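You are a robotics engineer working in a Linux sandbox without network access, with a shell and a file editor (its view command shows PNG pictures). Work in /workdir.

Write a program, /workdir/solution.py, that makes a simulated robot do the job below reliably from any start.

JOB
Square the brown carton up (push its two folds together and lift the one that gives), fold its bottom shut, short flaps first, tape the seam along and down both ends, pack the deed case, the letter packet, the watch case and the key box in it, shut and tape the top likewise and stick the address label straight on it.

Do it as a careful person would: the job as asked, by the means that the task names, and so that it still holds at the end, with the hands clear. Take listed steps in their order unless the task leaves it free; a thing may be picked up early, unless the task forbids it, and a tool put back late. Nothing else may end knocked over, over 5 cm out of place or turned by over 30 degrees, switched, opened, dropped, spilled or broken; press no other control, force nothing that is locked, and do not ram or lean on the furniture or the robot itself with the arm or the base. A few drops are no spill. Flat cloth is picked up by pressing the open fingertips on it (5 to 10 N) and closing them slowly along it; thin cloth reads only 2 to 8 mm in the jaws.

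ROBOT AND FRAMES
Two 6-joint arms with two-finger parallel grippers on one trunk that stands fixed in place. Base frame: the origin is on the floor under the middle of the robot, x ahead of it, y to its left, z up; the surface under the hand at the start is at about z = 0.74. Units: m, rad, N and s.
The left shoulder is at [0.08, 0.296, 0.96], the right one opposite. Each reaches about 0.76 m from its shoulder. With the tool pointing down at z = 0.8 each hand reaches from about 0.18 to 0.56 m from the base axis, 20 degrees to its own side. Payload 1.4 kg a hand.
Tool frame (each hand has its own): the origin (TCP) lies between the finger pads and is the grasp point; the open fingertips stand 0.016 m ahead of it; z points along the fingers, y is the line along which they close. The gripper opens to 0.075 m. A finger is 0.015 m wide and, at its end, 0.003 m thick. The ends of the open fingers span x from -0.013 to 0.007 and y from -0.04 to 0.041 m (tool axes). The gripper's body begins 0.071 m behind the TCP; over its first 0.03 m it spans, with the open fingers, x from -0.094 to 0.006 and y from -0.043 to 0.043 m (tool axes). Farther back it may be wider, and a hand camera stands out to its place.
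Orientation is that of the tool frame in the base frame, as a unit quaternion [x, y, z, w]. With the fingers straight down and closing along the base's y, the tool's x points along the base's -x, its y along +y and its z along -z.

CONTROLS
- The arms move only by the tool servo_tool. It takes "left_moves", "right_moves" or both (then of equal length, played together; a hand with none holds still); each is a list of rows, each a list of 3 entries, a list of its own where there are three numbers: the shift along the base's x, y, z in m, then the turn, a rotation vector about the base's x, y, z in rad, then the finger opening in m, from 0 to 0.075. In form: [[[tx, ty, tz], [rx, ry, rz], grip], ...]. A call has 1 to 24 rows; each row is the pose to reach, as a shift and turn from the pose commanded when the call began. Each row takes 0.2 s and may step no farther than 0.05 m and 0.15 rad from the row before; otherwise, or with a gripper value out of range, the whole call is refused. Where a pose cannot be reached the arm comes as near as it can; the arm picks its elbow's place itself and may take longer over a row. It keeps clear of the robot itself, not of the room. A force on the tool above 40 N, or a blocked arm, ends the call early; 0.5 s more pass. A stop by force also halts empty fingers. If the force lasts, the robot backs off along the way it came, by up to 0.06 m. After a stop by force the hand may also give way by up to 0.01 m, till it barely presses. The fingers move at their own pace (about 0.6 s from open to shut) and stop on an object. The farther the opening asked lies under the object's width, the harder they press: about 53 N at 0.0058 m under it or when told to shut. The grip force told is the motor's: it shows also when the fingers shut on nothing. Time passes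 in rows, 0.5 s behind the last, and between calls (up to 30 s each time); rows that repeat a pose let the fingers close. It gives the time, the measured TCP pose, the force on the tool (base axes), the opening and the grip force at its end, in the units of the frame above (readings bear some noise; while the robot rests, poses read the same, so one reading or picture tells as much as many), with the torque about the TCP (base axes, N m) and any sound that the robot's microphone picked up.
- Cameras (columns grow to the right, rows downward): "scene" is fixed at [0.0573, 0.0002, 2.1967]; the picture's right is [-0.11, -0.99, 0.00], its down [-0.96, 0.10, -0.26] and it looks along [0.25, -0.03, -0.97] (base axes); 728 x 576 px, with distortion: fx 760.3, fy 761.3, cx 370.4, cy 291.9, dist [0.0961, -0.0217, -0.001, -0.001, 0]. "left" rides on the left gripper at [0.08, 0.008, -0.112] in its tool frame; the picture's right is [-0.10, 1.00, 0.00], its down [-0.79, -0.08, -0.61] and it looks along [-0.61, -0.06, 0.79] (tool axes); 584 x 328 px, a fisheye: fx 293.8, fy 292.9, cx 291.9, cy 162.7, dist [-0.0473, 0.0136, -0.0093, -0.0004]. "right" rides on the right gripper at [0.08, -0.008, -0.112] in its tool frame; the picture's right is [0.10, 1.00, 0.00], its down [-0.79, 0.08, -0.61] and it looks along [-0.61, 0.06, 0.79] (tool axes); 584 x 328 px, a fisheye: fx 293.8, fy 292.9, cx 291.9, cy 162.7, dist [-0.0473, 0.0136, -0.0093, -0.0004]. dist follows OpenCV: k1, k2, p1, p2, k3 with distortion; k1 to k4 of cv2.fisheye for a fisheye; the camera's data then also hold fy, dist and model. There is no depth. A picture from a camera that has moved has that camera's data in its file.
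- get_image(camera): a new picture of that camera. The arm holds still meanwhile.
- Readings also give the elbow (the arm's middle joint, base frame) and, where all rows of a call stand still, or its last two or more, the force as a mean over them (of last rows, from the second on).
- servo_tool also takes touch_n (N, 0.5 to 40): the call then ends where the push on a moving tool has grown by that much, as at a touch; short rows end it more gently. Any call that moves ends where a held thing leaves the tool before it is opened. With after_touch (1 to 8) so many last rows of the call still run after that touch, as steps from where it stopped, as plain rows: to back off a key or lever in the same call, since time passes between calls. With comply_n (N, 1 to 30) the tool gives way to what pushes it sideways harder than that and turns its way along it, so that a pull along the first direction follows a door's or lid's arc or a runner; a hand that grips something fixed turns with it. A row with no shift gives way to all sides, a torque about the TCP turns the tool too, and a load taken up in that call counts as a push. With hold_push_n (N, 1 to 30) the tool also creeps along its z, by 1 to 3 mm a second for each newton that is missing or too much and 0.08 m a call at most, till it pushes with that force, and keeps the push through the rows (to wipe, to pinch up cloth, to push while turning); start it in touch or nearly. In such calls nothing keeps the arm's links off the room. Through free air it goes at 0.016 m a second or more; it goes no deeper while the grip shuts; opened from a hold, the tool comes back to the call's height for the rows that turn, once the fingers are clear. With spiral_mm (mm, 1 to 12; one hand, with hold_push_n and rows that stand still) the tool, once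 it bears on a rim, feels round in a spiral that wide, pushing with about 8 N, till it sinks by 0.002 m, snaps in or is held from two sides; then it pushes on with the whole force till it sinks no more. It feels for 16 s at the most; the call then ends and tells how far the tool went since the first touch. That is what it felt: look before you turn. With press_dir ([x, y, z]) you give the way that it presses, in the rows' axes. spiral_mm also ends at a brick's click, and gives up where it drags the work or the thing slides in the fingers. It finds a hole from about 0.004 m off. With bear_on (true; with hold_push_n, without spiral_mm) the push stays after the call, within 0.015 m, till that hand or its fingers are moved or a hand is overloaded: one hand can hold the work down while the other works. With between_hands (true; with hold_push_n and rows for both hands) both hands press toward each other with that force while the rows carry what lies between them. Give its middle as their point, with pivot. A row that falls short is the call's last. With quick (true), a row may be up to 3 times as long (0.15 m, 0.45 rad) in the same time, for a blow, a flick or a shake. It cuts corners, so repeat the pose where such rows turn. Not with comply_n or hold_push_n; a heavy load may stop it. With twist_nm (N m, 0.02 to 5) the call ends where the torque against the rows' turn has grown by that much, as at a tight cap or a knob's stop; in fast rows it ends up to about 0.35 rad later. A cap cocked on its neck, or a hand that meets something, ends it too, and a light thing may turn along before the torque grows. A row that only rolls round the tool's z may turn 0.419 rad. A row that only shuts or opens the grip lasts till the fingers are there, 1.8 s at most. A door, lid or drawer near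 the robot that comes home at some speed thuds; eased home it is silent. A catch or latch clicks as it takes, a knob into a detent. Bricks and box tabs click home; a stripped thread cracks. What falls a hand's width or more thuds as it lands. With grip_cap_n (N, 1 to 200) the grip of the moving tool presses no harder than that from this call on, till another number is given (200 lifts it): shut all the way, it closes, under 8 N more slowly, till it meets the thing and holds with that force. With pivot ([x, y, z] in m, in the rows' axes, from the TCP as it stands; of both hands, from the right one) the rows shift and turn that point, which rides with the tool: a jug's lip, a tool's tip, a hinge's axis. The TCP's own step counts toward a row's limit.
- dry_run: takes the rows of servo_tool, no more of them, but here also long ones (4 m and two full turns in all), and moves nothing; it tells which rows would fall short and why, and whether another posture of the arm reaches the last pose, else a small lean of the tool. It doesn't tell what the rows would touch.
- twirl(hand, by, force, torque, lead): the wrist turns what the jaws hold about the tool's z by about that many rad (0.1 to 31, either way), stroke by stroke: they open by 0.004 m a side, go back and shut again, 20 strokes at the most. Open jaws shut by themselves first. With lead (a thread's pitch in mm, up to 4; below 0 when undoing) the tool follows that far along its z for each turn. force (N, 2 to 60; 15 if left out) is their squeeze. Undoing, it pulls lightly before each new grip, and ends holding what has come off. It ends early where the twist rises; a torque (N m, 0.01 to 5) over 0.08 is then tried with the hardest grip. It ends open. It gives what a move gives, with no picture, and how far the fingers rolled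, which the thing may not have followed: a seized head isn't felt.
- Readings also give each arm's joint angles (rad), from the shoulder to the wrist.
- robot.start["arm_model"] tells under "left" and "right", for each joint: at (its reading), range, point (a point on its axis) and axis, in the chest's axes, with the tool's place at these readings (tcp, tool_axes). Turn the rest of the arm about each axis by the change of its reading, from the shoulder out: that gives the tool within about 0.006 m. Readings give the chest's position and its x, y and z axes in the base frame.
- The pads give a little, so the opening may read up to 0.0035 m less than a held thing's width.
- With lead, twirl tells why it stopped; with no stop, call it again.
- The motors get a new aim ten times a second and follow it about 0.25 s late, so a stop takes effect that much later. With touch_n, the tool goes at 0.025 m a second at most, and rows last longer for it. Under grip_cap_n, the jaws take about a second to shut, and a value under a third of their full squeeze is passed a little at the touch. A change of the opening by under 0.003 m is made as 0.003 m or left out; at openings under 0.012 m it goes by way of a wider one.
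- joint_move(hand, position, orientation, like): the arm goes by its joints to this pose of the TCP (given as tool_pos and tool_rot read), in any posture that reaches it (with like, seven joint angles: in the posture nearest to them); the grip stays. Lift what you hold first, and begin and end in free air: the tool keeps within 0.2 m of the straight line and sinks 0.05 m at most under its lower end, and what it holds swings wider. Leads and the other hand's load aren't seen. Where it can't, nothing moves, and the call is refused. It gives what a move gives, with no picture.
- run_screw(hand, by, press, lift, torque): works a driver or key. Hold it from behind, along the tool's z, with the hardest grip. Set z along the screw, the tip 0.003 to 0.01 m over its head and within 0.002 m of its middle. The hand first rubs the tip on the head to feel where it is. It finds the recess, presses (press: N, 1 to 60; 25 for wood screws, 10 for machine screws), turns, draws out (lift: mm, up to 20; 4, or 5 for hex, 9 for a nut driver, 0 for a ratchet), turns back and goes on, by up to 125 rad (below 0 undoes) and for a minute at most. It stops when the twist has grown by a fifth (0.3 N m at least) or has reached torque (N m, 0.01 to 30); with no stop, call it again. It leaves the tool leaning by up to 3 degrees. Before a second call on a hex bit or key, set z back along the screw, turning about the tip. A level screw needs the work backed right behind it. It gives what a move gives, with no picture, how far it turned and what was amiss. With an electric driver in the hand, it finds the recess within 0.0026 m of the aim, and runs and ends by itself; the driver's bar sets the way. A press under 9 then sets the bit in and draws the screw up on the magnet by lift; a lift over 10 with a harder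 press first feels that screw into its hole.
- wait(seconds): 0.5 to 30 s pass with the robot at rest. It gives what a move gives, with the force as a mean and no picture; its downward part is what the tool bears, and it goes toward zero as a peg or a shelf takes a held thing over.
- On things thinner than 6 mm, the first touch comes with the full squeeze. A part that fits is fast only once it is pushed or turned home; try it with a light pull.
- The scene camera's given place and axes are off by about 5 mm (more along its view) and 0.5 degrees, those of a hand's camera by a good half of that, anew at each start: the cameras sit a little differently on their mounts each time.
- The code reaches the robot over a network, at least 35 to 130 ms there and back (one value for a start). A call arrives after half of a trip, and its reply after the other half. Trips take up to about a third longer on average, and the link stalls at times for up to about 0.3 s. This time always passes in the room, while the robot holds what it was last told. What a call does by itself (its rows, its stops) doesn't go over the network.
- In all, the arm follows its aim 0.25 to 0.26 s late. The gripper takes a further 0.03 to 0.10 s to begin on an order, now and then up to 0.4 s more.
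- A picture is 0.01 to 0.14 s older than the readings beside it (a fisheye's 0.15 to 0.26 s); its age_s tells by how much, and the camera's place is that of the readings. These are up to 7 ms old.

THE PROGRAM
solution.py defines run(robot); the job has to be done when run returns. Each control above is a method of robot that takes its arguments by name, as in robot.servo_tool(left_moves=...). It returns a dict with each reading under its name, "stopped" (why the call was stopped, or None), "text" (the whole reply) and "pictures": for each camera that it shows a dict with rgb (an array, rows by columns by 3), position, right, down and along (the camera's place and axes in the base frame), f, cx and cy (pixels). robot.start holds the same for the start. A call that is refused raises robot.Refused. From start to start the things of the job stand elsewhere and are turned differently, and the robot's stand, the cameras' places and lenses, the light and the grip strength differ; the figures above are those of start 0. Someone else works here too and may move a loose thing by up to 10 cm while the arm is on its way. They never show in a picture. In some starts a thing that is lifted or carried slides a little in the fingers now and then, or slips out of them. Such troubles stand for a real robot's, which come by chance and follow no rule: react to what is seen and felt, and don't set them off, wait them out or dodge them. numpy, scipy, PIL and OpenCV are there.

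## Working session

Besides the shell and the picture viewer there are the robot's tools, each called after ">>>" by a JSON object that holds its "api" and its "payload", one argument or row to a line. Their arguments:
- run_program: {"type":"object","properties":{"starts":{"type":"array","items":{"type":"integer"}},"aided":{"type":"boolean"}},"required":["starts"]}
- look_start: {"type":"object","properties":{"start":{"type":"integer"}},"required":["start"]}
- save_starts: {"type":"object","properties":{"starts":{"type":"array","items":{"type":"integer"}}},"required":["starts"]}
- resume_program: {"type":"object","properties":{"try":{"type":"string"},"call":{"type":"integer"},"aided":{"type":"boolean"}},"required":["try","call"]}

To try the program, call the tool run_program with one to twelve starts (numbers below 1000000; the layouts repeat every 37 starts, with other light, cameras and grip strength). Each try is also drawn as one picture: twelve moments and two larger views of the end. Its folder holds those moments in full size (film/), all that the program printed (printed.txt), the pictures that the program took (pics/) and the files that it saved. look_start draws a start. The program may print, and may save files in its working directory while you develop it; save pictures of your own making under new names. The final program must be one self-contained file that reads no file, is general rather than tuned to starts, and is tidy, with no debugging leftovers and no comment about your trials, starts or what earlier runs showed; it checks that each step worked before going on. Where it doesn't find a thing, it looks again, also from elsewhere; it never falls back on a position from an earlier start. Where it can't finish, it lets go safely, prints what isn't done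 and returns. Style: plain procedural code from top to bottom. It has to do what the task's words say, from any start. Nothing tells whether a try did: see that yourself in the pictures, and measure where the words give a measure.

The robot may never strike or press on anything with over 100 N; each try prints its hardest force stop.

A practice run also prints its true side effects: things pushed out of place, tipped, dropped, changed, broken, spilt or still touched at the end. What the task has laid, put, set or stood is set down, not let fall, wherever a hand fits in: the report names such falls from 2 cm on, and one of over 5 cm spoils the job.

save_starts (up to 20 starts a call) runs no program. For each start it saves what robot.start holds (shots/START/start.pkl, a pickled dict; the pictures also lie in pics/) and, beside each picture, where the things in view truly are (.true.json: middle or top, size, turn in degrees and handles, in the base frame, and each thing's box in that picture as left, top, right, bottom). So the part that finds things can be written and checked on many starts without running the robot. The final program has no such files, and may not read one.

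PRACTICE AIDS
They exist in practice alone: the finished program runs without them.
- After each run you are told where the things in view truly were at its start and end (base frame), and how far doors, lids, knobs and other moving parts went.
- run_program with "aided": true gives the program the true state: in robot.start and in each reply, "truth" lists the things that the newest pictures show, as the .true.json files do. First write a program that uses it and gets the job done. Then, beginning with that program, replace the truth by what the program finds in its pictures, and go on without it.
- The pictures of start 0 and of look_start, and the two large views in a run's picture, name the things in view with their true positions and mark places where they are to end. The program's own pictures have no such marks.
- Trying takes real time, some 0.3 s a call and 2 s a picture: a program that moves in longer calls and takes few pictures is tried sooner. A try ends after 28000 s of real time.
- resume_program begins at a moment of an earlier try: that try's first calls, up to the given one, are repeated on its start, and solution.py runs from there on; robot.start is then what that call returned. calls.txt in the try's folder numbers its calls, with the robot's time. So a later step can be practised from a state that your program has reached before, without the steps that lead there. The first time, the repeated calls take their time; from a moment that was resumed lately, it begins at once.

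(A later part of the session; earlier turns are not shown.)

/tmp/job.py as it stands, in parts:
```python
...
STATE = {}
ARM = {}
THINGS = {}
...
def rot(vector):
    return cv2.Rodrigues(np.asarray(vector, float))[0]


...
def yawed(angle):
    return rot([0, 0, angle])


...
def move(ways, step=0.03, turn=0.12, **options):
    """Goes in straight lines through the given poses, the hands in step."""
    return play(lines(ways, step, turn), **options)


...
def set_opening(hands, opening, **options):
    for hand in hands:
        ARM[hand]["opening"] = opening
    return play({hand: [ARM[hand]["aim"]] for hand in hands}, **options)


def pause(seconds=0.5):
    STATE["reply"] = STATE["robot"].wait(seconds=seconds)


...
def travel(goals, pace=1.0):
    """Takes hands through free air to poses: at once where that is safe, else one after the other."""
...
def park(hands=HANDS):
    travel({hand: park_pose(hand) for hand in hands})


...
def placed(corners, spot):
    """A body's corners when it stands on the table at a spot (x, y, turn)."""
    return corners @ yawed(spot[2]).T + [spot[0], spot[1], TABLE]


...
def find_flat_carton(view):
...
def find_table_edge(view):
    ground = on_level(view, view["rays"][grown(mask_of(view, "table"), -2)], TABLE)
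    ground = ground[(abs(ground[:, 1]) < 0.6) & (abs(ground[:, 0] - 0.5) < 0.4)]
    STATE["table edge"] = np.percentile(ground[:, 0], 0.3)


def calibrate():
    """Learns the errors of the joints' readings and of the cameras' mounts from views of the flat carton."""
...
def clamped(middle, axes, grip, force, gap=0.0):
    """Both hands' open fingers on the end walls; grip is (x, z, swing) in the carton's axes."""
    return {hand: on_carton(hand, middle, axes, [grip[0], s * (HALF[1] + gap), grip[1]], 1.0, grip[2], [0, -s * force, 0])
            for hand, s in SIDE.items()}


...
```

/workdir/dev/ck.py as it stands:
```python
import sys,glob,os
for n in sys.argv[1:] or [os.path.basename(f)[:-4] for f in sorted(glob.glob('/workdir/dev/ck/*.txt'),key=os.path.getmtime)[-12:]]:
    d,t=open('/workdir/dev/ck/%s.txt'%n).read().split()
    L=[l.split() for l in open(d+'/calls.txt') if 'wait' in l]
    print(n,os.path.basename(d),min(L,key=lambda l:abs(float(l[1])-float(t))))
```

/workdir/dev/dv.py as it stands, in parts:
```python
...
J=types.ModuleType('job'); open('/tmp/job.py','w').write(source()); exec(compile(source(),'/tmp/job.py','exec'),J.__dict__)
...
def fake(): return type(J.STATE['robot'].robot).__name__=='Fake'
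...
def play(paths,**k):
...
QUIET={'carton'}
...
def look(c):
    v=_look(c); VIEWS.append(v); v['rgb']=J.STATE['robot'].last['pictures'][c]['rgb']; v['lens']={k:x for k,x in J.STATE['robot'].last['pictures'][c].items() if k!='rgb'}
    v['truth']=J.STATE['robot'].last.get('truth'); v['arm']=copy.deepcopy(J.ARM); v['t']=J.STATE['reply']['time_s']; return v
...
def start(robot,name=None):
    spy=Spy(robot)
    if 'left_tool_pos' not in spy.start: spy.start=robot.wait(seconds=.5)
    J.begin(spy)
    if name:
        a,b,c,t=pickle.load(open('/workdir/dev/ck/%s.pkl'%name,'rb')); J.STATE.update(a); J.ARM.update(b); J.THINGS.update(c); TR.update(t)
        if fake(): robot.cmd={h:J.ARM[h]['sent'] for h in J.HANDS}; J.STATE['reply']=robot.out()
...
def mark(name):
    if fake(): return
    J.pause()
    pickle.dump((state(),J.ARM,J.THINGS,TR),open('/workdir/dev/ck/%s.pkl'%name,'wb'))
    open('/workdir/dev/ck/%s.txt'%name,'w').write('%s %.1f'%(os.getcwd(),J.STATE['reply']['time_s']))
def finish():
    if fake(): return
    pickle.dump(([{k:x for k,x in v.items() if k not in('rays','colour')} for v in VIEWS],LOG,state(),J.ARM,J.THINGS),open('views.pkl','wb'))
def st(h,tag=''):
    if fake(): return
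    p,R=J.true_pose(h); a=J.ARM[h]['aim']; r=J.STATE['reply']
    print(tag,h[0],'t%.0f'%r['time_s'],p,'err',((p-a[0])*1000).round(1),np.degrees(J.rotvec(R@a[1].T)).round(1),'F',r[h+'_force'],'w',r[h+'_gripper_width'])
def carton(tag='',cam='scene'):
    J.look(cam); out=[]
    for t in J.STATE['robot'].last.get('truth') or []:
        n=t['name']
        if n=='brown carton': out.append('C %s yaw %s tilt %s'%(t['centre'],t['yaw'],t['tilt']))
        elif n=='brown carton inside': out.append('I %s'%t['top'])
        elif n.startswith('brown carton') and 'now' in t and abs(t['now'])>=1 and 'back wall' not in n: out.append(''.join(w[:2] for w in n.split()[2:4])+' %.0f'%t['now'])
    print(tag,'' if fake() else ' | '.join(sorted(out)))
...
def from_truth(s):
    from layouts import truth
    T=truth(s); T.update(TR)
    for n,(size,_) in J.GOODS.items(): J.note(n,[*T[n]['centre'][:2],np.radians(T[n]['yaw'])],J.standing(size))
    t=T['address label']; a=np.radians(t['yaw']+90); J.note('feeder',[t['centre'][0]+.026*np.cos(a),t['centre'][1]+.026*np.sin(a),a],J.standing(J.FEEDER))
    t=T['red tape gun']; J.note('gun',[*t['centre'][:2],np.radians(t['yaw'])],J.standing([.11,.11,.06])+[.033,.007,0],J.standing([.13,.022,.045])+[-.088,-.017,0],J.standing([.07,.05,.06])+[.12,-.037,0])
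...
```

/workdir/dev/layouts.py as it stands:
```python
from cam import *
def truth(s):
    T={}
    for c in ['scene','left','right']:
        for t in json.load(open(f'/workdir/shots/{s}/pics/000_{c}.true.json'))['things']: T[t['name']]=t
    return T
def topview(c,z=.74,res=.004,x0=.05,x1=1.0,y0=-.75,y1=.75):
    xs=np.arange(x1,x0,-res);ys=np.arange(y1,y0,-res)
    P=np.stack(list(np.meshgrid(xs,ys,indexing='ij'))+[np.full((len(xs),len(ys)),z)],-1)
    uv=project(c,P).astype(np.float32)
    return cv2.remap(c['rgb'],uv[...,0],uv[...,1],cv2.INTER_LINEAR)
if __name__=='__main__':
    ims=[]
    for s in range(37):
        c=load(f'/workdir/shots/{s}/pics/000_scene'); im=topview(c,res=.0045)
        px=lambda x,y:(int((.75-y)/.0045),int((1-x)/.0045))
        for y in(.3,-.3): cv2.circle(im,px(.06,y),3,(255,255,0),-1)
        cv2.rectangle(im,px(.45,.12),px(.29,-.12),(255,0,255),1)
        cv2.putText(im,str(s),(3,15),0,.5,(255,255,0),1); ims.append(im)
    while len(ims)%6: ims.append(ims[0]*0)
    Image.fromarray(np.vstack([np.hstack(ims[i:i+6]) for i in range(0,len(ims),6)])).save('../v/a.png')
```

>>> {"api": "resume_program", "payload": {
  "try": "023_start4",
  "call": 61,
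  "aided": true
}}

```text
start 4: the program ran to its end; ended at 118 s after 28 calls; force stops 0; side effects: none; picture: runs/026_start4/film.png
truly, at the start (base frame, m): brown carton middle [0.475, 0.04, 0.742], turned -90.0 degrees; deed case middle [0.449, -0.537, 0.758], turned 128.0 degrees; brown carton inside top [0.43, 0.04, 0.823], turned -90.0 degrees; letter packet middle [0.463, 0.424, 0.752], turned -90.0 degrees; watch case middle [0.558, 0.398, 0.756], turned 126.0 degrees; key box middle [0.33, 0.316, 0.753], turned 23.0 degrees; address label middle [0.59, 0.28, 0.815], turned -90.0 degrees; brown carton back bottom flap middle [0.384, -0.12, 0.751], turned to 0.0 degrees (shut 90.0, open 0.0); brown carton front bottom flap middle [0.384, 0.04, 0.742], turned to 0.0 degrees (shut 90.0, open 0.0); brown carton left bottom flap middle [0.388, 0.08, 0.748], turned to 0.0 degrees (shut 90.0, open 0.0); brown carton back wall middle [0.475, -0.12, 0.751], turned to 178.0 degrees (shut 90.0, open 0.0); brown carton left wall middle [0.475, 0.08, 0.748], turned to 2.0 degrees (shut 90.0, open 0.0); brown carton back top flap middle [0.566, -0.12, 0.751], turned to 0.0 degrees (shut 90.0, open 0.0); brown carton front top flap middle [0.566, 0.04, 0.742], turned to 0.0 degrees (shut 90.0, open 0.0); brown carton left top flap middle [0.562, 0.08, 0.748], turned to 0.0 degrees (shut 90.0, open 0.0); red tape gun middle [0.504, -0.348, 0.769], turned 5.0 degrees
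truly, at the end (base frame, m): brown carton middle [0.407, 0.145, 0.742], turned -86.0 degrees; deed case middle [0.449, -0.537, 0.758], turned 128.0 degrees; brown carton inside top [0.363, 0.142, 0.823], turned -86.0 degrees; letter packet middle [0.463, 0.424, 0.752], turned -90.0 degrees; watch case middle [0.558, 0.398, 0.756], turned 126.0 degrees; key box middle [0.33, 0.316, 0.753], turned 23.0 degrees; address label middle [0.59, 0.28, 0.815], turned -90.0 degrees; brown carton left wall middle [0.403, 0.203, 0.794], turned to 37.2 degrees (shut 90.0, open 0.0); brown carton left top flap middle [0.491, 0.209, 0.794], turned to 0.0 degrees (shut 90.0, open 0.0); brown carton left bottom flap middle [0.316, 0.197, 0.794], turned to -0.0 degrees (shut 90.0, open 0.0); brown carton right wall middle [0.42, -0.039, 0.791], turned to 37.2 degrees (shut 90.0, open 0.0); brown carton front top flap middle [0.498, 0.152, 0.742], turned to 0.9 degrees (shut 90.0, open 0.0); brown carton right top flap middle [0.507, -0.033, 0.79], turned to -0.1 degrees (shut 90.0, open 0.0); brown carton right bottom flap middle [0.333, -0.045, 0.79], turned to -0.0 degrees (shut 90.0, open 0.0); brown carton back wall middle [0.416, 0.018, 0.842], turned to 142.8 degrees (shut 90.0, open 0.0); brown carton back top flap middle [0.507, 0.024, 0.842], turned to 0.1 degrees (shut 90.0, open 0.0)
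truly, parts that move: brown carton back bottom flap turns from 90 (shut) to 0 (open) degrees: 0 at the start, 0 to 0.2 on the way, 0.2 at the end; brown carton front bottom flap turns from 90 (shut) to 0 (open) degrees: 0 at the start, 0 to 0.9 on the way, 0.9 at the end; brown carton left bottom flap turns from 90 (shut) to 0 (open) degrees: 0 at the start, 0 to 0 on the way, -0 at the end; brown carton back wall turns from 90 (shut) to 0 (open) degrees: 178 at the start, 88.8 to 178 on the way, 142.8 at the end; brown carton left wall turns from 90 (shut) to 0 (open) degrees: 2 at the start, 2 to 91.2 on the way, 37.2 at the end; brown carton back top flap turns from 90 (shut) to 0 (open) degrees: 0 at the start, 0 to 0.1 on the way, 0.1 at the end; brown carton front top flap turns from 90 (shut) to 0 (open) degrees: 0 at the start, 0 to 0.9 on the way, 0.9 at the end; brown carton left top flap turns from 90 (shut) to 0 (open) degrees: 0 at the start, 0 to 0 on the way, 0 at the end
 l t92 [0.408 0.204 0.752] err [ 0.7  3.8 -2.3] [ 1.2 -0.  -0.1] F [0.0, 0.8, 0.2] w 0.0
 r t92 [ 0.409 -0.06   0.914] err [ 2.  -1.7 -2.2] [-0.5 -0.8 -0.1] F [0.0, -2.0, 5.5] w 0.0
90 C [0.413, 0.067, 0.743] yaw -91.0 tilt 1 | I [0.369, 0.066, 0.825] | lewa 91 | riwa 91
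 l t98 [0.409 0.213 0.851] err [1.4 2.2 1.4] [ 0.3 -0.4  0.6] F [-1.3, 4.9, 1.0] w 0.0597
 r t98 [ 0.408 -0.06   0.914] err [ 1.5 -1.9 -2.2] [-0.5 -0.6 -0.1] F [1.8, -2.7, 6.5] w 0.0
left C [0.414, 0.066, 0.742] yaw -91.0 tilt 0 | I [0.37, 0.067, 0.823] | lewa 90 | riwa 90
 l t102 [0.41  0.214 0.85 ] err [2.1 2.5 1. ] [ 0.5 -0.4  0.8] F [-0.1, 4.0, 1.3] w 0.0601
 r t102 [ 0.408 -0.07   0.886] err [ 0.3 -0.   6.6] [ 1.  -1.   0.4] F [-0.6, -2.7, 3.8] w 0.0
right0 C [0.415, 0.067, 0.742] yaw -91.0 tilt 0 | I [0.371, 0.068, 0.823] | lewa 89 | riwa 89
 l t104 [0.41  0.213 0.85 ] err [2.4 2.1 0.5] [ 0.7 -0.5  0.9] F [-0.4, 3.3, -0.5] w 0.0601
 r t104 [ 0.409 -0.07   0.856] err [ 1.4 -0.1  6.4] [ 1.  -0.8 -0.2] F [-0.3, -2.2, 2.5] w 0.0604
right C [0.419, 0.069, 0.742] yaw -90.0 tilt 0 | I [0.374, 0.069, 0.823] | lewa 88 | riwa 88
 l t105 [0.409 0.211 0.85 ] err [2.  1.1 1.1] [ 0.6 -1.1  0.1] F [0.7, 9.6, 1.1] w 0.0597
 r t105 [ 0.409 -0.07   0.856] err [2.  0.2 6.6] [ 0.8 -1.  -0.1] F [0.8, -8.8, 2.2] w 0.0604
clamp C [0.419, 0.068, 0.742] yaw -90.0 tilt 0 | I [0.374, 0.068, 0.823] | lewa 88 | riwa 88
 l t110 [0.437 0.155 0.892] err [ 1.1 -5.2  6.4] [-2.1 -0.1  0.6] F [-0.7, -0.3, 0.3] w 0.0597
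 r t110 [ 0.436 -0.115  0.891] err [-0.   5.3  5.6] [ 1.8 -0.1 -0.4] F [-1.6, 0.2, 0.6] w 0.0604
turned I [0.363, 0.142, 0.823] | lewa 37 | riwa 37
 l t112 [0.438 0.154 0.881] err [ 1.5 -5.9  7.3] [-2.   0.2  0.6] F [-0.4, 0.7, 0.3] w 0.0597
 r t112 [ 0.436 -0.115  0.879] err [-0.1  5.3  5.6] [ 1.8 -0.1 -0.4] F [-0.7, -1.1, 0.5] w 0.0604
down I [0.363, 0.142, 0.823] | lewa 37 | riwa 37
 l t114 [0.436 0.164 0.874] err [ 0.3 -0.1  1. ] [-0.3  0.   0.3] F [0.2, 0.6, -0.1] w 0.0597
 r t114 [ 0.436 -0.125  0.873] err [-0.4 -0.6 -0.4] [ 0.   0.2 -0.1] F [0.9, 0.1, -1.2] w 0.0604
loose I [0.363, 0.142, 0.823] | lewa 37 | riwa 37
 l t117 [0.436 0.2   0.874] err [-0.2  0.   0.2] [0.  0.1 0.2] F [-1.1, -1.2, 0.5] w 0.0597
 r t117 [ 0.436 -0.159  0.874] err [-0.4  1.4  0.9] [-0.2 -0.1 -0.3] F [0.1, 0.0, 0.4] w 0.0604
free I [0.363, 0.142, 0.823] | lewa 37 | riwa 37
```

```bash
cd /workdir; cat > solution.py <<'E'
import sys; sys.path.insert(0,'/workdir/dev')
from dv import *
def run(robot):
    start(robot,'clamp')
    try:
        T=J.together; g=(0,.025,-1.13)
        def show(t): st('left');st('right');carton(t); J.look('left'); J.look('right')
        for f in (0,.15,.3,.5,.7):
            J.move(T([J.clamped(np.array([.41,.07-.05*f/1.57,.74+.131*np.sin(f)+.083*np.cos(f)+.012]),J.rot([0,f,0]),g,8)]),step=.01,turn=.05); show(f)
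    finally: finish()
E
python dev/ck.py clamp
```

```text
clamp 026_start4 ['77', '106.6', 's', 'wait']
```

>>> {"api": "resume_program", "payload": {
  "try": "026_start4",
  "call": 77,
  "aided": true
}}

```text
start 4: the program ran to its end; ended at 114 s after 20 calls; force stops 0; side effects: none; picture: runs/027_start4/film.png
truly, at the start (base frame, m): brown carton middle [0.475, 0.04, 0.742], turned -90.0 degrees; deed case middle [0.449, -0.537, 0.758], turned 128.0 degrees; brown carton inside top [0.43, 0.04, 0.823], turned -90.0 degrees; letter packet middle [0.463, 0.424, 0.752], turned -90.0 degrees; watch case middle [0.558, 0.398, 0.756], turned 126.0 degrees; key box middle [0.33, 0.316, 0.753], turned 23.0 degrees; address label middle [0.59, 0.28, 0.815], turned -90.0 degrees; brown carton back bottom flap middle [0.384, -0.12, 0.751], turned to 0.0 degrees (shut 90.0, open 0.0); brown carton front bottom flap middle [0.384, 0.04, 0.742], turned to 0.0 degrees (shut 90.0, open 0.0); brown carton left bottom flap middle [0.388, 0.08, 0.748], turned to 0.0 degrees (shut 90.0, open 0.0); brown carton back wall middle [0.475, -0.12, 0.751], turned to 178.0 degrees (shut 90.0, open 0.0); brown carton left wall middle [0.475, 0.08, 0.748], turned to 2.0 degrees (shut 90.0, open 0.0); brown carton back top flap middle [0.566, -0.12, 0.751], turned to 0.0 degrees (shut 90.0, open 0.0); brown carton front top flap middle [0.566, 0.04, 0.742], turned to 0.0 degrees (shut 90.0, open 0.0); brown carton left top flap middle [0.562, 0.08, 0.748], turned to 0.0 degrees (shut 90.0, open 0.0); red tape gun middle [0.504, -0.348, 0.769], turned 5.0 degrees
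truly, at the end (base frame, m): deed case middle [0.449, -0.537, 0.758], turned 128.0 degrees; brown carton inside top [0.373, 0.156, 0.823], turned -87.0 degrees; letter packet middle [0.463, 0.424, 0.752], turned -90.0 degrees; watch case middle [0.558, 0.398, 0.756], turned 126.0 degrees; key box middle [0.33, 0.316, 0.753], turned 23.0 degrees; address label middle [0.59, 0.28, 0.815], turned -90.0 degrees; brown carton left wall middle [0.414, 0.216, 0.794], turned to 37.2 degrees (shut 90.0, open 0.0); brown carton back wall middle [0.425, 0.031, 0.842], turned to 142.8 degrees (shut 90.0, open 0.0); brown carton right wall middle [0.429, -0.026, 0.791], turned to 37.2 degrees (shut 90.0, open 0.0); brown carton left top flap middle [0.502, 0.221, 0.794], turned to 0.0 degrees (shut 90.0, open 0.0); brown carton back bottom flap middle [0.334, 0.026, 0.842], turned to 0.1 degrees (shut 90.0, open 0.0); brown carton right bottom flap middle [0.341, -0.031, 0.79], turned to -0.0 degrees (shut 90.0, open 0.0); brown carton left bottom flap middle [0.327, 0.21, 0.794], turned to 0.0 degrees (shut 90.0, open 0.0); brown carton back top flap middle [0.516, 0.036, 0.842], turned to 0.1 degrees (shut 90.0, open 0.0); brown carton right top flap middle [0.516, -0.021, 0.79], turned to -0.1 degrees (shut 90.0, open 0.0); brown carton front top flap middle [0.509, 0.164, 0.742], turned to 0.9 degrees (shut 90.0, open 0.0)
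truly, parts that move: brown carton back bottom flap turns from 90 (shut) to 0 (open) degrees: 0 at the start, 0 to 0.1 on the way, 0.1 at the end; brown carton front bottom flap turns from 90 (shut) to 0 (open) degrees: 0 at the start, 0 to 0.3 on the way, 0.3 at the end; brown carton left bottom flap turns from 90 (shut) to 0 (open) degrees: 0 at the start, 0 to 0 on the way, 0 at the end; brown carton back wall turns from 90 (shut) to 0 (open) degrees: 178 at the start, 88.8 to 178 on the way, 142.8 at the end; brown carton left wall turns from 90 (shut) to 0 (open) degrees: 2 at the start, 2 to 91.2 on the way, 37.2 at the end; brown carton back top flap turns from 90 (shut) to 0 (open) degrees: 0 at the start, 0 to 0.1 on the way, 0.1 at the end; brown carton front top flap turns from 90 (shut) to 0 (open) degrees: 0 at the start, 0 to 1.1 on the way, 0.9 at the end; brown carton left top flap turns from 90 (shut) to 0 (open) degrees: 0 at the start, 0 to 0 on the way, 0 at the end
 l t108 [0.407 0.211 0.86 ] err [-0.4  0.6 -1. ] [ 0.6 -0.2 -0. ] F [0.3, 7.9, -2.8] w 0.0601
 r t108 [ 0.408 -0.07   0.863] err [ 0.2 -0.2  1.5] [ 0.3 -0.2  0.1] F [-0.3, -8.9, -0.8] w 0.0604
0 C [0.415, 0.067, 0.75] yaw -89.0 tilt 1 | I [0.372, 0.065, 0.832] | lewa 90 | riwa 90
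 l t109 [0.411 0.205 0.878] err [-0.8 -0.4 -1.7] [ 0.1 -0.1 -0.4] F [0.1, 2.1, -0.3] w 0.0597
 r t109 [ 0.412 -0.074  0.88 ] err [0.1 1.2 0.3] [ 0.2 -0.1  0.1] F [0.3, -2.9, -1.7] w 0.0604
0.15 lewa 77 | riwa 77
 l t111 [0.41  0.196 0.901] err [-5.3 -4.4  5. ] [-2.2  0.2 -1.6] F [0.8, 1.1, 0.1] w 0.0597
 r t111 [ 0.41  -0.076  0.899] err [-5.1  3.7  3.6] [ 0.9 -0.1  1.6] F [0.6, -1.3, -2.2] w 0.0601
0.3 frto 1 | lewa 58 | riwa 58
 l t112 [0.415 0.189 0.917] err [-5.  -5.   5.1] [-2.1  0.5 -1.2] F [-1.3, 0.5, -0.3] w 0.0601
 r t112 [ 0.415 -0.081  0.915] err [-5.2  5.2  3.5] [ 1.4 -0.3  1.6] F [0.6, -0.6, -0.8] w 0.0601
0.5 C [0.421, 0.109, 0.764] yaw -80.0 tilt 11 | frto 1 | lewa 57 | riwa 57
 l t114 [0.42  0.183 0.928] err [-4.6 -4.5  6.6] [-2.4  0.1 -0.9] F [-0.2, -0.7, 0.2] w 0.0597
 r t114 [ 0.421 -0.087  0.926] err [-4.2  5.8  4.8] [ 1.6 -0.3  1.4] F [-0.1, 0.4, 0.5] w 0.0604
0.7 C [0.418, 0.158, 0.742] yaw -87.0 tilt 0 | I [0.373, 0.156, 0.823] | lewa 37 | riwa 37
```

```bash
cd /workdir; python dev/sheet.py last left,right 4 .6
```

```text
/workdir/runs/027_start4 10 (1400, 588)
```

View /workdir/v/a.png

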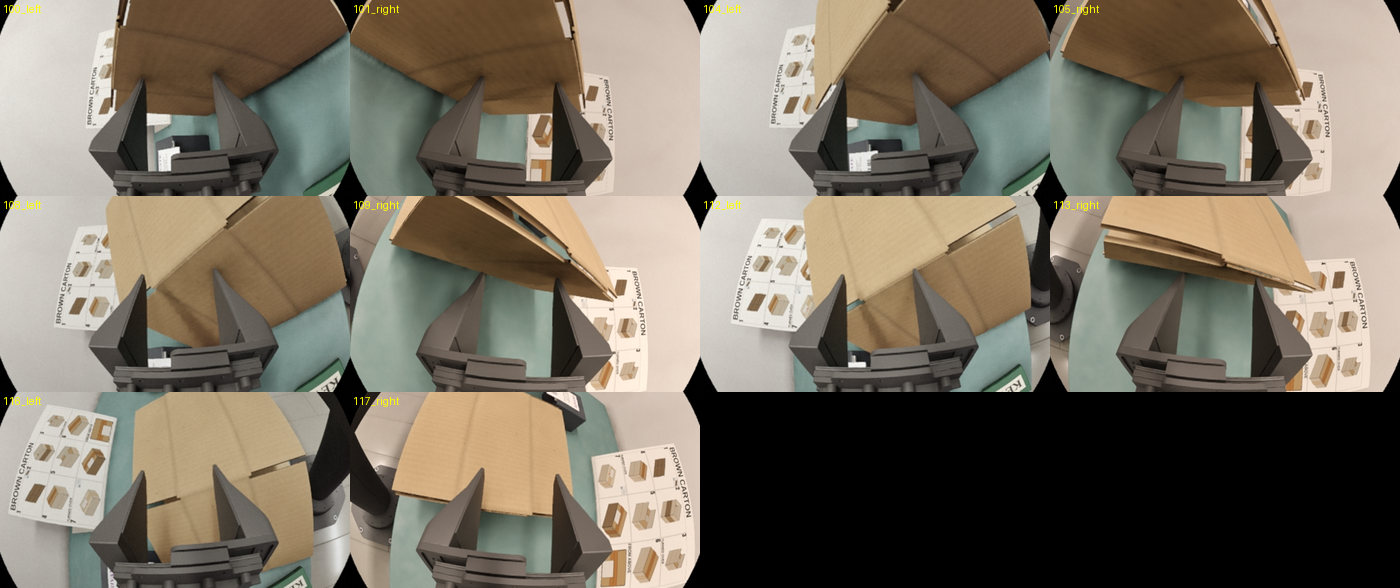

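```bash
cd /workdir; cat > solution.py <<'E'
import sys; sys.path.insert(0,'/workdir/dev')
from dv import *
def run(robot):
    start(robot,'clamp')
    try:
        T=J.together; g=(0,.025,-1.13)
        def show(t):
            J.look('scene'); r=J.STATE['reply']; print(t,'t%.1f'%r['time_s'],r['left_force'],r['right_force'],TR['brown carton back wall']['centre'],TR['brown carton back wall']['now'],[TR['brown carton %s wall'%h]['centre'] for h in J.HANDS]); J.look('left'); J.look('right')
        P=lambda f,up,F:J.clamped(np.array([.41,.07,.74+.131*np.sin(f)+.083*np.cos(f)+up]),J.rot([0,f,0]),g,F)
        J.move(T([P(0,0,15)])); show('15')
        J.move(T([P(0,.012,15)]),step=.01); show('lift')
        for i in range(2): J.pause(1); show('w')
        J.move(T([P(0,.04,15)]),step=.01); show('lift')
        for i in range(2): J.pause(1); show('w')
        for f in (.15,.5,1,1.57): J.move(T([P(f,.02,15)]),step=.01,turn=.05); show(f)
    finally: finish()
E
```

```text
(no output)
```

>>> {"api": "resume_program", "payload": {
  "try": "026_start4",
  "call": 77,
  "aided": true
}}

```text
start 4: the program ran to its end; ended at 128 s after 44 calls; force stops 0; side effects: none; picture: runs/028_start4/film.png
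truly, at the start (base frame, m): brown carton middle [0.475, 0.04, 0.742], turned -90.0 degrees; deed case middle [0.449, -0.537, 0.758], turned 128.0 degrees; brown carton inside top [0.43, 0.04, 0.823], turned -90.0 degrees; letter packet middle [0.463, 0.424, 0.752], turned -90.0 degrees; watch case middle [0.558, 0.398, 0.756], turned 126.0 degrees; key box middle [0.33, 0.316, 0.753], turned 23.0 degrees; address label middle [0.59, 0.28, 0.815], turned -90.0 degrees; brown carton back bottom flap middle [0.384, -0.12, 0.751], turned to 0.0 degrees (shut 90.0, open 0.0); brown carton front bottom flap middle [0.384, 0.04, 0.742], turned to 0.0 degrees (shut 90.0, open 0.0); brown carton left bottom flap middle [0.388, 0.08, 0.748], turned to 0.0 degrees (shut 90.0, open 0.0); brown carton back wall middle [0.475, -0.12, 0.751], turned to 178.0 degrees (shut 90.0, open 0.0); brown carton left wall middle [0.475, 0.08, 0.748], turned to 2.0 degrees (shut 90.0, open 0.0); brown carton back top flap middle [0.566, -0.12, 0.751], turned to 0.0 degrees (shut 90.0, open 0.0); brown carton front top flap middle [0.566, 0.04, 0.742], turned to 0.0 degrees (shut 90.0, open 0.0); brown carton left top flap middle [0.562, 0.08, 0.748], turned to 0.0 degrees (shut 90.0, open 0.0); red tape gun middle [0.504, -0.348, 0.769], turned 5.0 degrees
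truly, at the end (base frame, m): deed case middle [0.449, -0.537, 0.758], turned 128.0 degrees; brown carton inside top [0.361, 0.168, 0.823], turned -83.0 degrees; letter packet middle [0.463, 0.424, 0.752], turned -90.0 degrees; watch case middle [0.558, 0.398, 0.756], turned 126.0 degrees; key box middle [0.331, 0.319, 0.753], turned 20.0 degrees; address label middle [0.59, 0.28, 0.815], turned -90.0 degrees; brown carton left wall middle [0.398, 0.231, 0.794], turned to 37.9 degrees (shut 90.0, open 0.0); brown carton right wall middle [0.429, -0.01, 0.791], turned to 37.9 degrees (shut 90.0, open 0.0); brown carton back wall middle [0.421, 0.048, 0.844], turned to 142.1 degrees (shut 90.0, open 0.0); brown carton left top flap middle [0.485, 0.242, 0.794], turned to 0.4 degrees (shut 90.0, open 0.0); brown carton right bottom flap middle [0.342, -0.021, 0.791], turned to -0.1 degrees (shut 90.0, open 0.0); brown carton right top flap middle [0.516, 0.002, 0.791], turned to -0.1 degrees (shut 90.0, open 0.0); brown carton back bottom flap middle [0.331, 0.036, 0.844], turned to 0.1 degrees (shut 90.0, open 0.0); brown carton back top flap middle [0.512, 0.06, 0.844], turned to 0.1 degrees (shut 90.0, open 0.0); brown carton front top flap middle [0.496, 0.185, 0.742], turned to 1.0 degrees (shut 90.0, open 0.0); brown carton left bottom flap middle [0.311, 0.219, 0.794], turned to 0.3 degrees (shut 90.0, open 0.0)
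truly, parts that move: brown carton back bottom flap turns from 90 (shut) to 0 (open) degrees: 0 at the start, 0 to 0.1 on the way, 0.1 at the end; brown carton front bottom flap turns from 90 (shut) to 0 (open) degrees: 0 at the start, 0 to 0 on the way, 0 at the end; brown carton left bottom flap turns from 90 (shut) to 0 (open) degrees: 0 at the start, 0 to 0.3 on the way, 0.3 at the end; brown carton back wall turns from 90 (shut) to 0 (open) degrees: 178 at the start, 89.1 to 178 on the way, 142.1 at the end; brown carton left wall turns from 90 (shut) to 0 (open) degrees: 2 at the start, 2 to 90.9 on the way, 37.9 at the end; brown carton back top flap turns from 90 (shut) to 0 (open) degrees: 0 at the start, 0 to 0.1 on the way, 0.1 at the end; brown carton front top flap turns from 90 (shut) to 0 (open) degrees: 0 at the start, 0 to 1 on the way, 1 at the end; brown carton left top flap turns from 90 (shut) to 0 (open) degrees: 0 at the start, 0 to 0.4 on the way, 0.4 at the end
15 t107.4 [1.1, 15.1, -0.2] [-0.5, -15.0, 2.3] [0.418, 0.064, 0.905] 91.2 [[0.418, 0.187, 0.824], [0.419, -0.056, 0.824]]
lift t108.8 [0.7, 14.7, -1.7] [0.5, -15.5, -1.9] [0.417, 0.064, 0.912] 89.5 [[0.416, 0.187, 0.832], [0.416, -0.057, 0.828]]
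w t110.6 [0.2, 14.8, -1.4] [0.7, -14.7, -0.3] [0.417, 0.064, 0.912] 89.5 [[0.416, 0.187, 0.832], [0.416, -0.057, 0.828]]
w t112.4 [-0.3, 13.8, -2.0] [0.6, -15.2, -1.0] [0.417, 0.064, 0.912] 89.5 [[0.416, 0.187, 0.832], [0.416, -0.057, 0.828]]
lift t113.9 [0.8, 12.5, -1.6] [0.4, -13.9, -0.9] [0.418, 0.065, 0.94] 89.1 [[0.416, 0.187, 0.861], [0.416, -0.057, 0.856]]
w t115.7 [1.0, 13.7, -1.0] [0.2, -13.5, -1.0] [0.418, 0.065, 0.94] 89.1 [[0.416, 0.187, 0.861], [0.416, -0.057, 0.856]]
w t117.6 [0.4, 12.9, -1.5] [0.0, -13.6, -0.7] [0.418, 0.065, 0.94] 89.1 [[0.416, 0.187, 0.861], [0.416, -0.057, 0.856]]
0.15 t119.1 [-0.7, 10.3, -0.3] [0.4, -11.6, 0.5] [0.413, 0.063, 0.923] 101.9 [[0.401, 0.188, 0.825], [0.42, -0.053, 0.859]]
0.5 t121.5 [-0.1, -0.5, -0.9] [-0.4, 0.3, -0.2] [0.42, 0.062, 0.859] 134.6 [[0.397, 0.238, 0.802], [0.428, -0.003, 0.799]]
1 t124.4 [-1.0, -1.0, 0.0] [-1.7, -0.2, 0.5] [0.421, 0.048, 0.844] 142.1 [[0.398, 0.231, 0.794], [0.429, -0.01, 0.791]]
1.57 t127.7 [-1.6, -0.2, 0.2] [-1.2, -0.1, 0.2] [0.421, 0.048, 0.844] 142.1 [[0.398, 0.231, 0.794], [0.429, -0.01, 0.791]]
```

```bash
cd /workdir; cat > solution.py <<'E'
import sys; sys.path.insert(0,'/workdir/dev')
from dv import *
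def run(robot):
    start(robot,'clamp')
    try:
        T=J.together; g=(0,.025,-1.13)
        def show(t):
            J.look('scene'); r=J.STATE['reply']; print(t,'t%.1f'%r['time_s'],r['left_force'],r['right_force'],TR['brown carton back wall']['centre'],TR['brown carton back wall']['now'],[TR['brown carton %s wall'%h]['centre'] for h in J.HANDS])
        P=lambda f,up,F,x=.41,y=.07:J.clamped(np.array([x,y,.823+up]),J.rot([0,f,0]),g,F)
        J.move(T([P(0,0,15),P(0,.05,15)]),step=.01); show('lift')
        J.move(T([P(0,.05,15,.43)]),step=.01); show('x')
        J.move(T([P(0,.05,15,.43,.04)]),step=.01); show('y')
        for f in (.02,.04,.07,.1,.15,.2,.3,.5):
            J.move(T([P(f,.05,15,.43,.04)]),step=.01,turn=.02); show(f); st('left'); st('right')
            if TR['brown carton back wall']['now']>100: break
    finally: finish()
E
```

```text
(no output)
```

>>> {"api": "resume_program", "payload": {
  "try": "026_start4",
  "call": 77,
  "aided": true
}}

```text
start 4: the program ran to its end; ended at 117 s after 16 calls; force stops 0; side effects: cp carton right is still touched; cp carton left is still touched; picture: runs/029_start4/film.png
truly, at the start (base frame, m): brown carton middle [0.475, 0.04, 0.742], turned -90.0 degrees; deed case middle [0.449, -0.537, 0.758], turned 128.0 degrees; brown carton inside top [0.43, 0.04, 0.823], turned -90.0 degrees; letter packet middle [0.463, 0.424, 0.752], turned -90.0 degrees; watch case middle [0.558, 0.398, 0.756], turned 126.0 degrees; key box middle [0.33, 0.316, 0.753], turned 23.0 degrees; address label middle [0.59, 0.28, 0.815], turned -90.0 degrees; brown carton back bottom flap middle [0.384, -0.12, 0.751], turned to 0.0 degrees (shut 90.0, open 0.0); brown carton front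 bottom flap middle [0.384, 0.04, 0.742], turned to 0.0 degrees (shut 90.0, open 0.0); brown carton left bottom flap middle [0.388, 0.08, 0.748], turned to 0.0 degrees (shut 90.0, open 0.0); brown carton back wall middle [0.475, -0.12, 0.751], turned to 178.0 degrees (shut 90.0, open 0.0); brown carton left wall middle [0.475, 0.08, 0.748], turned to 2.0 degrees (shut 90.0, open 0.0); brown carton back top flap middle [0.566, -0.12, 0.751], turned to 0.0 degrees (shut 90.0, open 0.0); brown carton front top flap middle [0.566, 0.04, 0.742], turned to 0.0 degrees (shut 90.0, open 0.0); brown carton left top flap middle [0.562, 0.08, 0.748], turned to 0.0 degrees (shut 90.0, open 0.0); red tape gun middle [0.504, -0.348, 0.769], turned 5.0 degrees
truly, at the end (base frame, m): deed case middle [0.449, -0.537, 0.758], turned 128.0 degrees; letter packet middle [0.463, 0.424, 0.752], turned -90.0 degrees; watch case middle [0.558, 0.398, 0.756], turned 126.0 degrees; key box middle [0.33, 0.316, 0.753], turned 23.0 degrees; address label middle [0.59, 0.28, 0.815], turned -90.0 degrees; brown carton right wall middle [0.439, -0.082, 0.871], turned to 74.9 degrees (shut 90.0, open 0.0); brown carton left wall middle [0.419, 0.157, 0.825], turned to 74.9 degrees (shut 90.0, open 0.0); brown carton right bottom flap middle [0.352, -0.089, 0.873], turned to -0.0 degrees (shut 90.0, open 0.0); brown carton right top flap middle [0.526, -0.075, 0.868], turned to -0.0 degrees (shut 90.0, open 0.0); brown carton left top flap middle [0.506, 0.164, 0.823], turned to 0.0 degrees (shut 90.0, open 0.0); brown carton left bottom flap middle [0.332, 0.15, 0.827], turned to 0.0 degrees (shut 90.0, open 0.0); brown carton back wall middle [0.432, 0.033, 0.929], turned to 105.1 degrees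 (shut 90.0, open 0.0); brown carton back bottom flap middle [0.341, 0.025, 0.932], turned to 0.0 degrees (shut 90.0, open 0.0); brown carton back top flap middle [0.523, 0.04, 0.927], turned to 0.0 degrees (shut 90.0, open 0.0); brown carton front bottom flap middle [0.336, 0.035, 0.769], turned to 0.0 degrees (shut 90.0, open 0.0); label feeder middle [0.616, 0.28, 0.777], turned -90.0 degrees
truly, parts that move: brown carton back bottom flap turns from 90 (shut) to 0 (open) degrees: 0 at the start, 0 to 0 on the way, 0 at the end; brown carton front bottom flap turns from 90 (shut) to 0 (open) degrees: 0 at the start, 0 to 0 on the way, 0 at the end; brown carton left bottom flap turns from 90 (shut) to 0 (open) degrees: 0 at the start, 0 to 0 on the way, 0 at the end; brown carton back wall turns from 90 (shut) to 0 (open) degrees: 178 at the start, 89.1 to 178 on the way, 105.1 at the end; brown carton left wall turns from 90 (shut) to 0 (open) degrees: 2 at the start, 2 to 90.9 on the way, 74.9 at the end; brown carton back top flap turns from 90 (shut) to 0 (open) degrees: 0 at the start, 0 to 0 on the way, 0 at the end; brown carton front top flap turns from 90 (shut) to 0 (open) degrees: 0 at the start, 0 to 0 on the way, 0 at the end; brown carton left top flap turns from 90 (shut) to 0 (open) degrees: 0 at the start, 0 to 0 on the way, 0 at the end
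lift t108.6 [0.7, 15.5, -2.5] [-0.5, -16.4, -1.1] [0.417, 0.065, 0.95] 89.7 [[0.416, 0.187, 0.87], [0.416, -0.057, 0.867]]
x t110.0 [-0.6, 15.3, -0.8] [-1.0, -14.6, 0.3] [0.438, 0.065, 0.951] 89.3 [[0.437, 0.187, 0.871], [0.436, -0.056, 0.867]]
y t111.3 [-0.2, 13.9, -1.0] [0.5, -13.7, -1.6] [0.437, 0.035, 0.951] 89.1 [[0.434, 0.157, 0.872], [0.436, -0.086, 0.866]]
0.02 t112.1 [0.8, 14.8, -2.0] [-0.1, -13.5, -1.5] [0.438, 0.035, 0.95] 89.4 [[0.435, 0.157, 0.871], [0.436, -0.086, 0.865]]
 l t112 [0.427 0.179 0.898] err [-1.5 -0.9 -1.3] [ 0.2 -0.4 -0.8] F [0.8, 14.8, -2.0] w 0.0601
 r t112 [ 0.426 -0.098  0.898] err [-1.9  1.9 -1. ] [-0.  -0.3  0.3] F [-0.1, -13.5, -1.5] w 0.0601
0.04 t113.0 [0.1, 14.1, -0.4] [1.2, -13.1, -0.8] [0.44, 0.035, 0.95] 89.3 [[0.435, 0.157, 0.871], [0.436, -0.086, 0.865]]
 l t113 [0.427 0.18  0.898] err [-1.3 -0.7 -1.1] [ 0.1 -0.2 -0.6] F [0.1, 14.1, -0.4] w 0.0601
 r t113 [ 0.427 -0.098  0.898] err [-1.5  2.  -1.4] [ 0.  -0.1  0.2] F [1.2, -13.1, -0.8] w 0.0601
0.07 t114.1 [-0.8, 14.1, -1.2] [0.6, -14.0, -0.9] [0.442, 0.034, 0.949] 89.5 [[0.434, 0.157, 0.87], [0.436, -0.086, 0.864]]
 l t114 [0.427 0.18  0.897] err [-1.9 -0.5 -1.8] [ 0.3 -0.4 -0.6] F [-0.8, 14.1, -1.2] w 0.0601
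 r t114 [ 0.428 -0.098  0.898] err [-1.5  2.1 -1.6] [ 0.  -0.3  0.1] F [0.6, -14.0, -0.9] w 0.0601
0.1 t115.2 [-0.4, 14.8, -1.5] [-0.1, -15.6, -0.5] [0.445, 0.034, 0.949] 89.6 [[0.434, 0.157, 0.87], [0.436, -0.086, 0.865]]
 l t115 [0.428 0.18  0.898] err [-1.7 -0.7 -1.2] [ 0.1 -0.2 -0.6] F [-0.4, 14.8, -1.5] w 0.0601
 r t115 [ 0.43  -0.099  0.898] err [-0.6  1.5 -0.8] [-0.2 -0.1  0. ] F [-0.1, -15.6, -0.5] w 0.0601
0.15 t116.5 [-1.0, 9.0, -1.0] [1.4, -9.1, 1.4] [0.432, 0.033, 0.929] 105.0 [[0.419, 0.157, 0.825], [0.439, -0.082, 0.871]]
 l t116 [0.425 0.176 0.899] err [-6.1 -3.9 -0.4] [-0.4  0.2 -1.9] F [-1.0, 9.0, -1.0] w 0.0601
 r t116 [ 0.429 -0.097  0.904] err [-2.4  3.3  4.3] [ 0.8 -1.2  1.2] F [1.4, -9.1, 1.4] w 0.0604
```

```bash
cd /workdir; cat > solution.py <<'E'
import sys; sys.path.insert(0,'/workdir/dev')
from dv import *
def run(robot):
    start(robot)
    try:
        J.park(); v=J.look('scene'); J.find_table_edge(v); from_truth(4); J.find_flat_carton(v)
        print(J.calibrate(),J.THINGS['carton']['spot']); QUIET.add('gun')
        s0=J.THINGS['carton']['spot']; s1=np.array([.41,.07,0]); T=J.together; F=J.folds_held
        def show(t):
            J.look('scene'); r=J.STATE['reply']
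            if not fake(): print(t,'t%.0f'%r['time_s'],r['left_force'],r['right_force'],TR['brown carton back wall']['centre'],TR['brown carton back wall']['now'],[TR.get('brown carton %s wall'%h,{}).get('centre') for h in J.HANDS])
        for h in J.HANDS: J.ARM[h]['opening']=0
        J.travel(F(s0,0,lean=.1,gap=.012,above=.06)); J.move(T([F(s0,0,lean=.1,gap=.012,above=.01)]))
        J.move(T([F(s0,0,lean=.1,gap=.012),F(s0,6,lean=.1)]),step=.004)
        J.move(T([F(s1,6,lean=.1)]),step=.015); J.move(T([F(s1,0,gap=.006)]))
        J.play(T([F(s1,f) for f in np.linspace(2,16,6)]+[F(s1,16,a) for a in np.linspace(.035,.2,5)])); show('open')
        J.play(T([F(s1,np.interp(a,[.2,.6,1.57],[14,6,6]),a) for a in np.linspace(.2,np.pi/2,16)]))
        mid=J.placed(np.array([0,0,.083]),s1); A=J.yawed(s1[2]); g=(0,.025,-1.13)
        C=lambda f,gap=0,g=g:J.clamped(mid,A,g,f,gap)
        J.move({'left':[F(s1,0,1.57,gap=.02,above=.002)['left'],F(s1,0,1.57,gap=.025,above=.05)['left'],C(0,.02)['left']]}); J.set_opening(['left'],.06)
        J.move({'left':[C(0,.001)['left']]},step=.01)
        J.move({'right':[C(1.5,0,(0,.055,-1.13))['right']]},step=.015,turn=.08)
        J.ARM['right']['opening']=.06; J.move({'right':[C(1.5)['right']]},step=.008)
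        J.move(T([C(1.5),C(4),C(8),C(12)]),step=.006); show('clamp'); mark('clamp%d'%(1000*J.ARM['left']['offset'][3]))
        P=lambda f,up,F=12:J.clamped(np.array([.41,.07-.05*f/1.57,.74+.131*np.sin(f)+.083*np.cos(f)+up]),J.rot([0,f,0]),g,F)
        for a,b in ((0,.3),(.3,.8),(.8,np.pi/2)):
            J.move(T([P(f,.015) for f in np.linspace(a,b,5)]),step=.015,turn=.08); show(b)
        J.move(T([P(np.pi/2,0)]),step=.004); show('down'); mark('stood%d'%(1000*J.ARM['left']['offset'][3]))
    finally: finish()
E
python dev/fake.py 4 | grep -i warn
```

```text
(no output)
```

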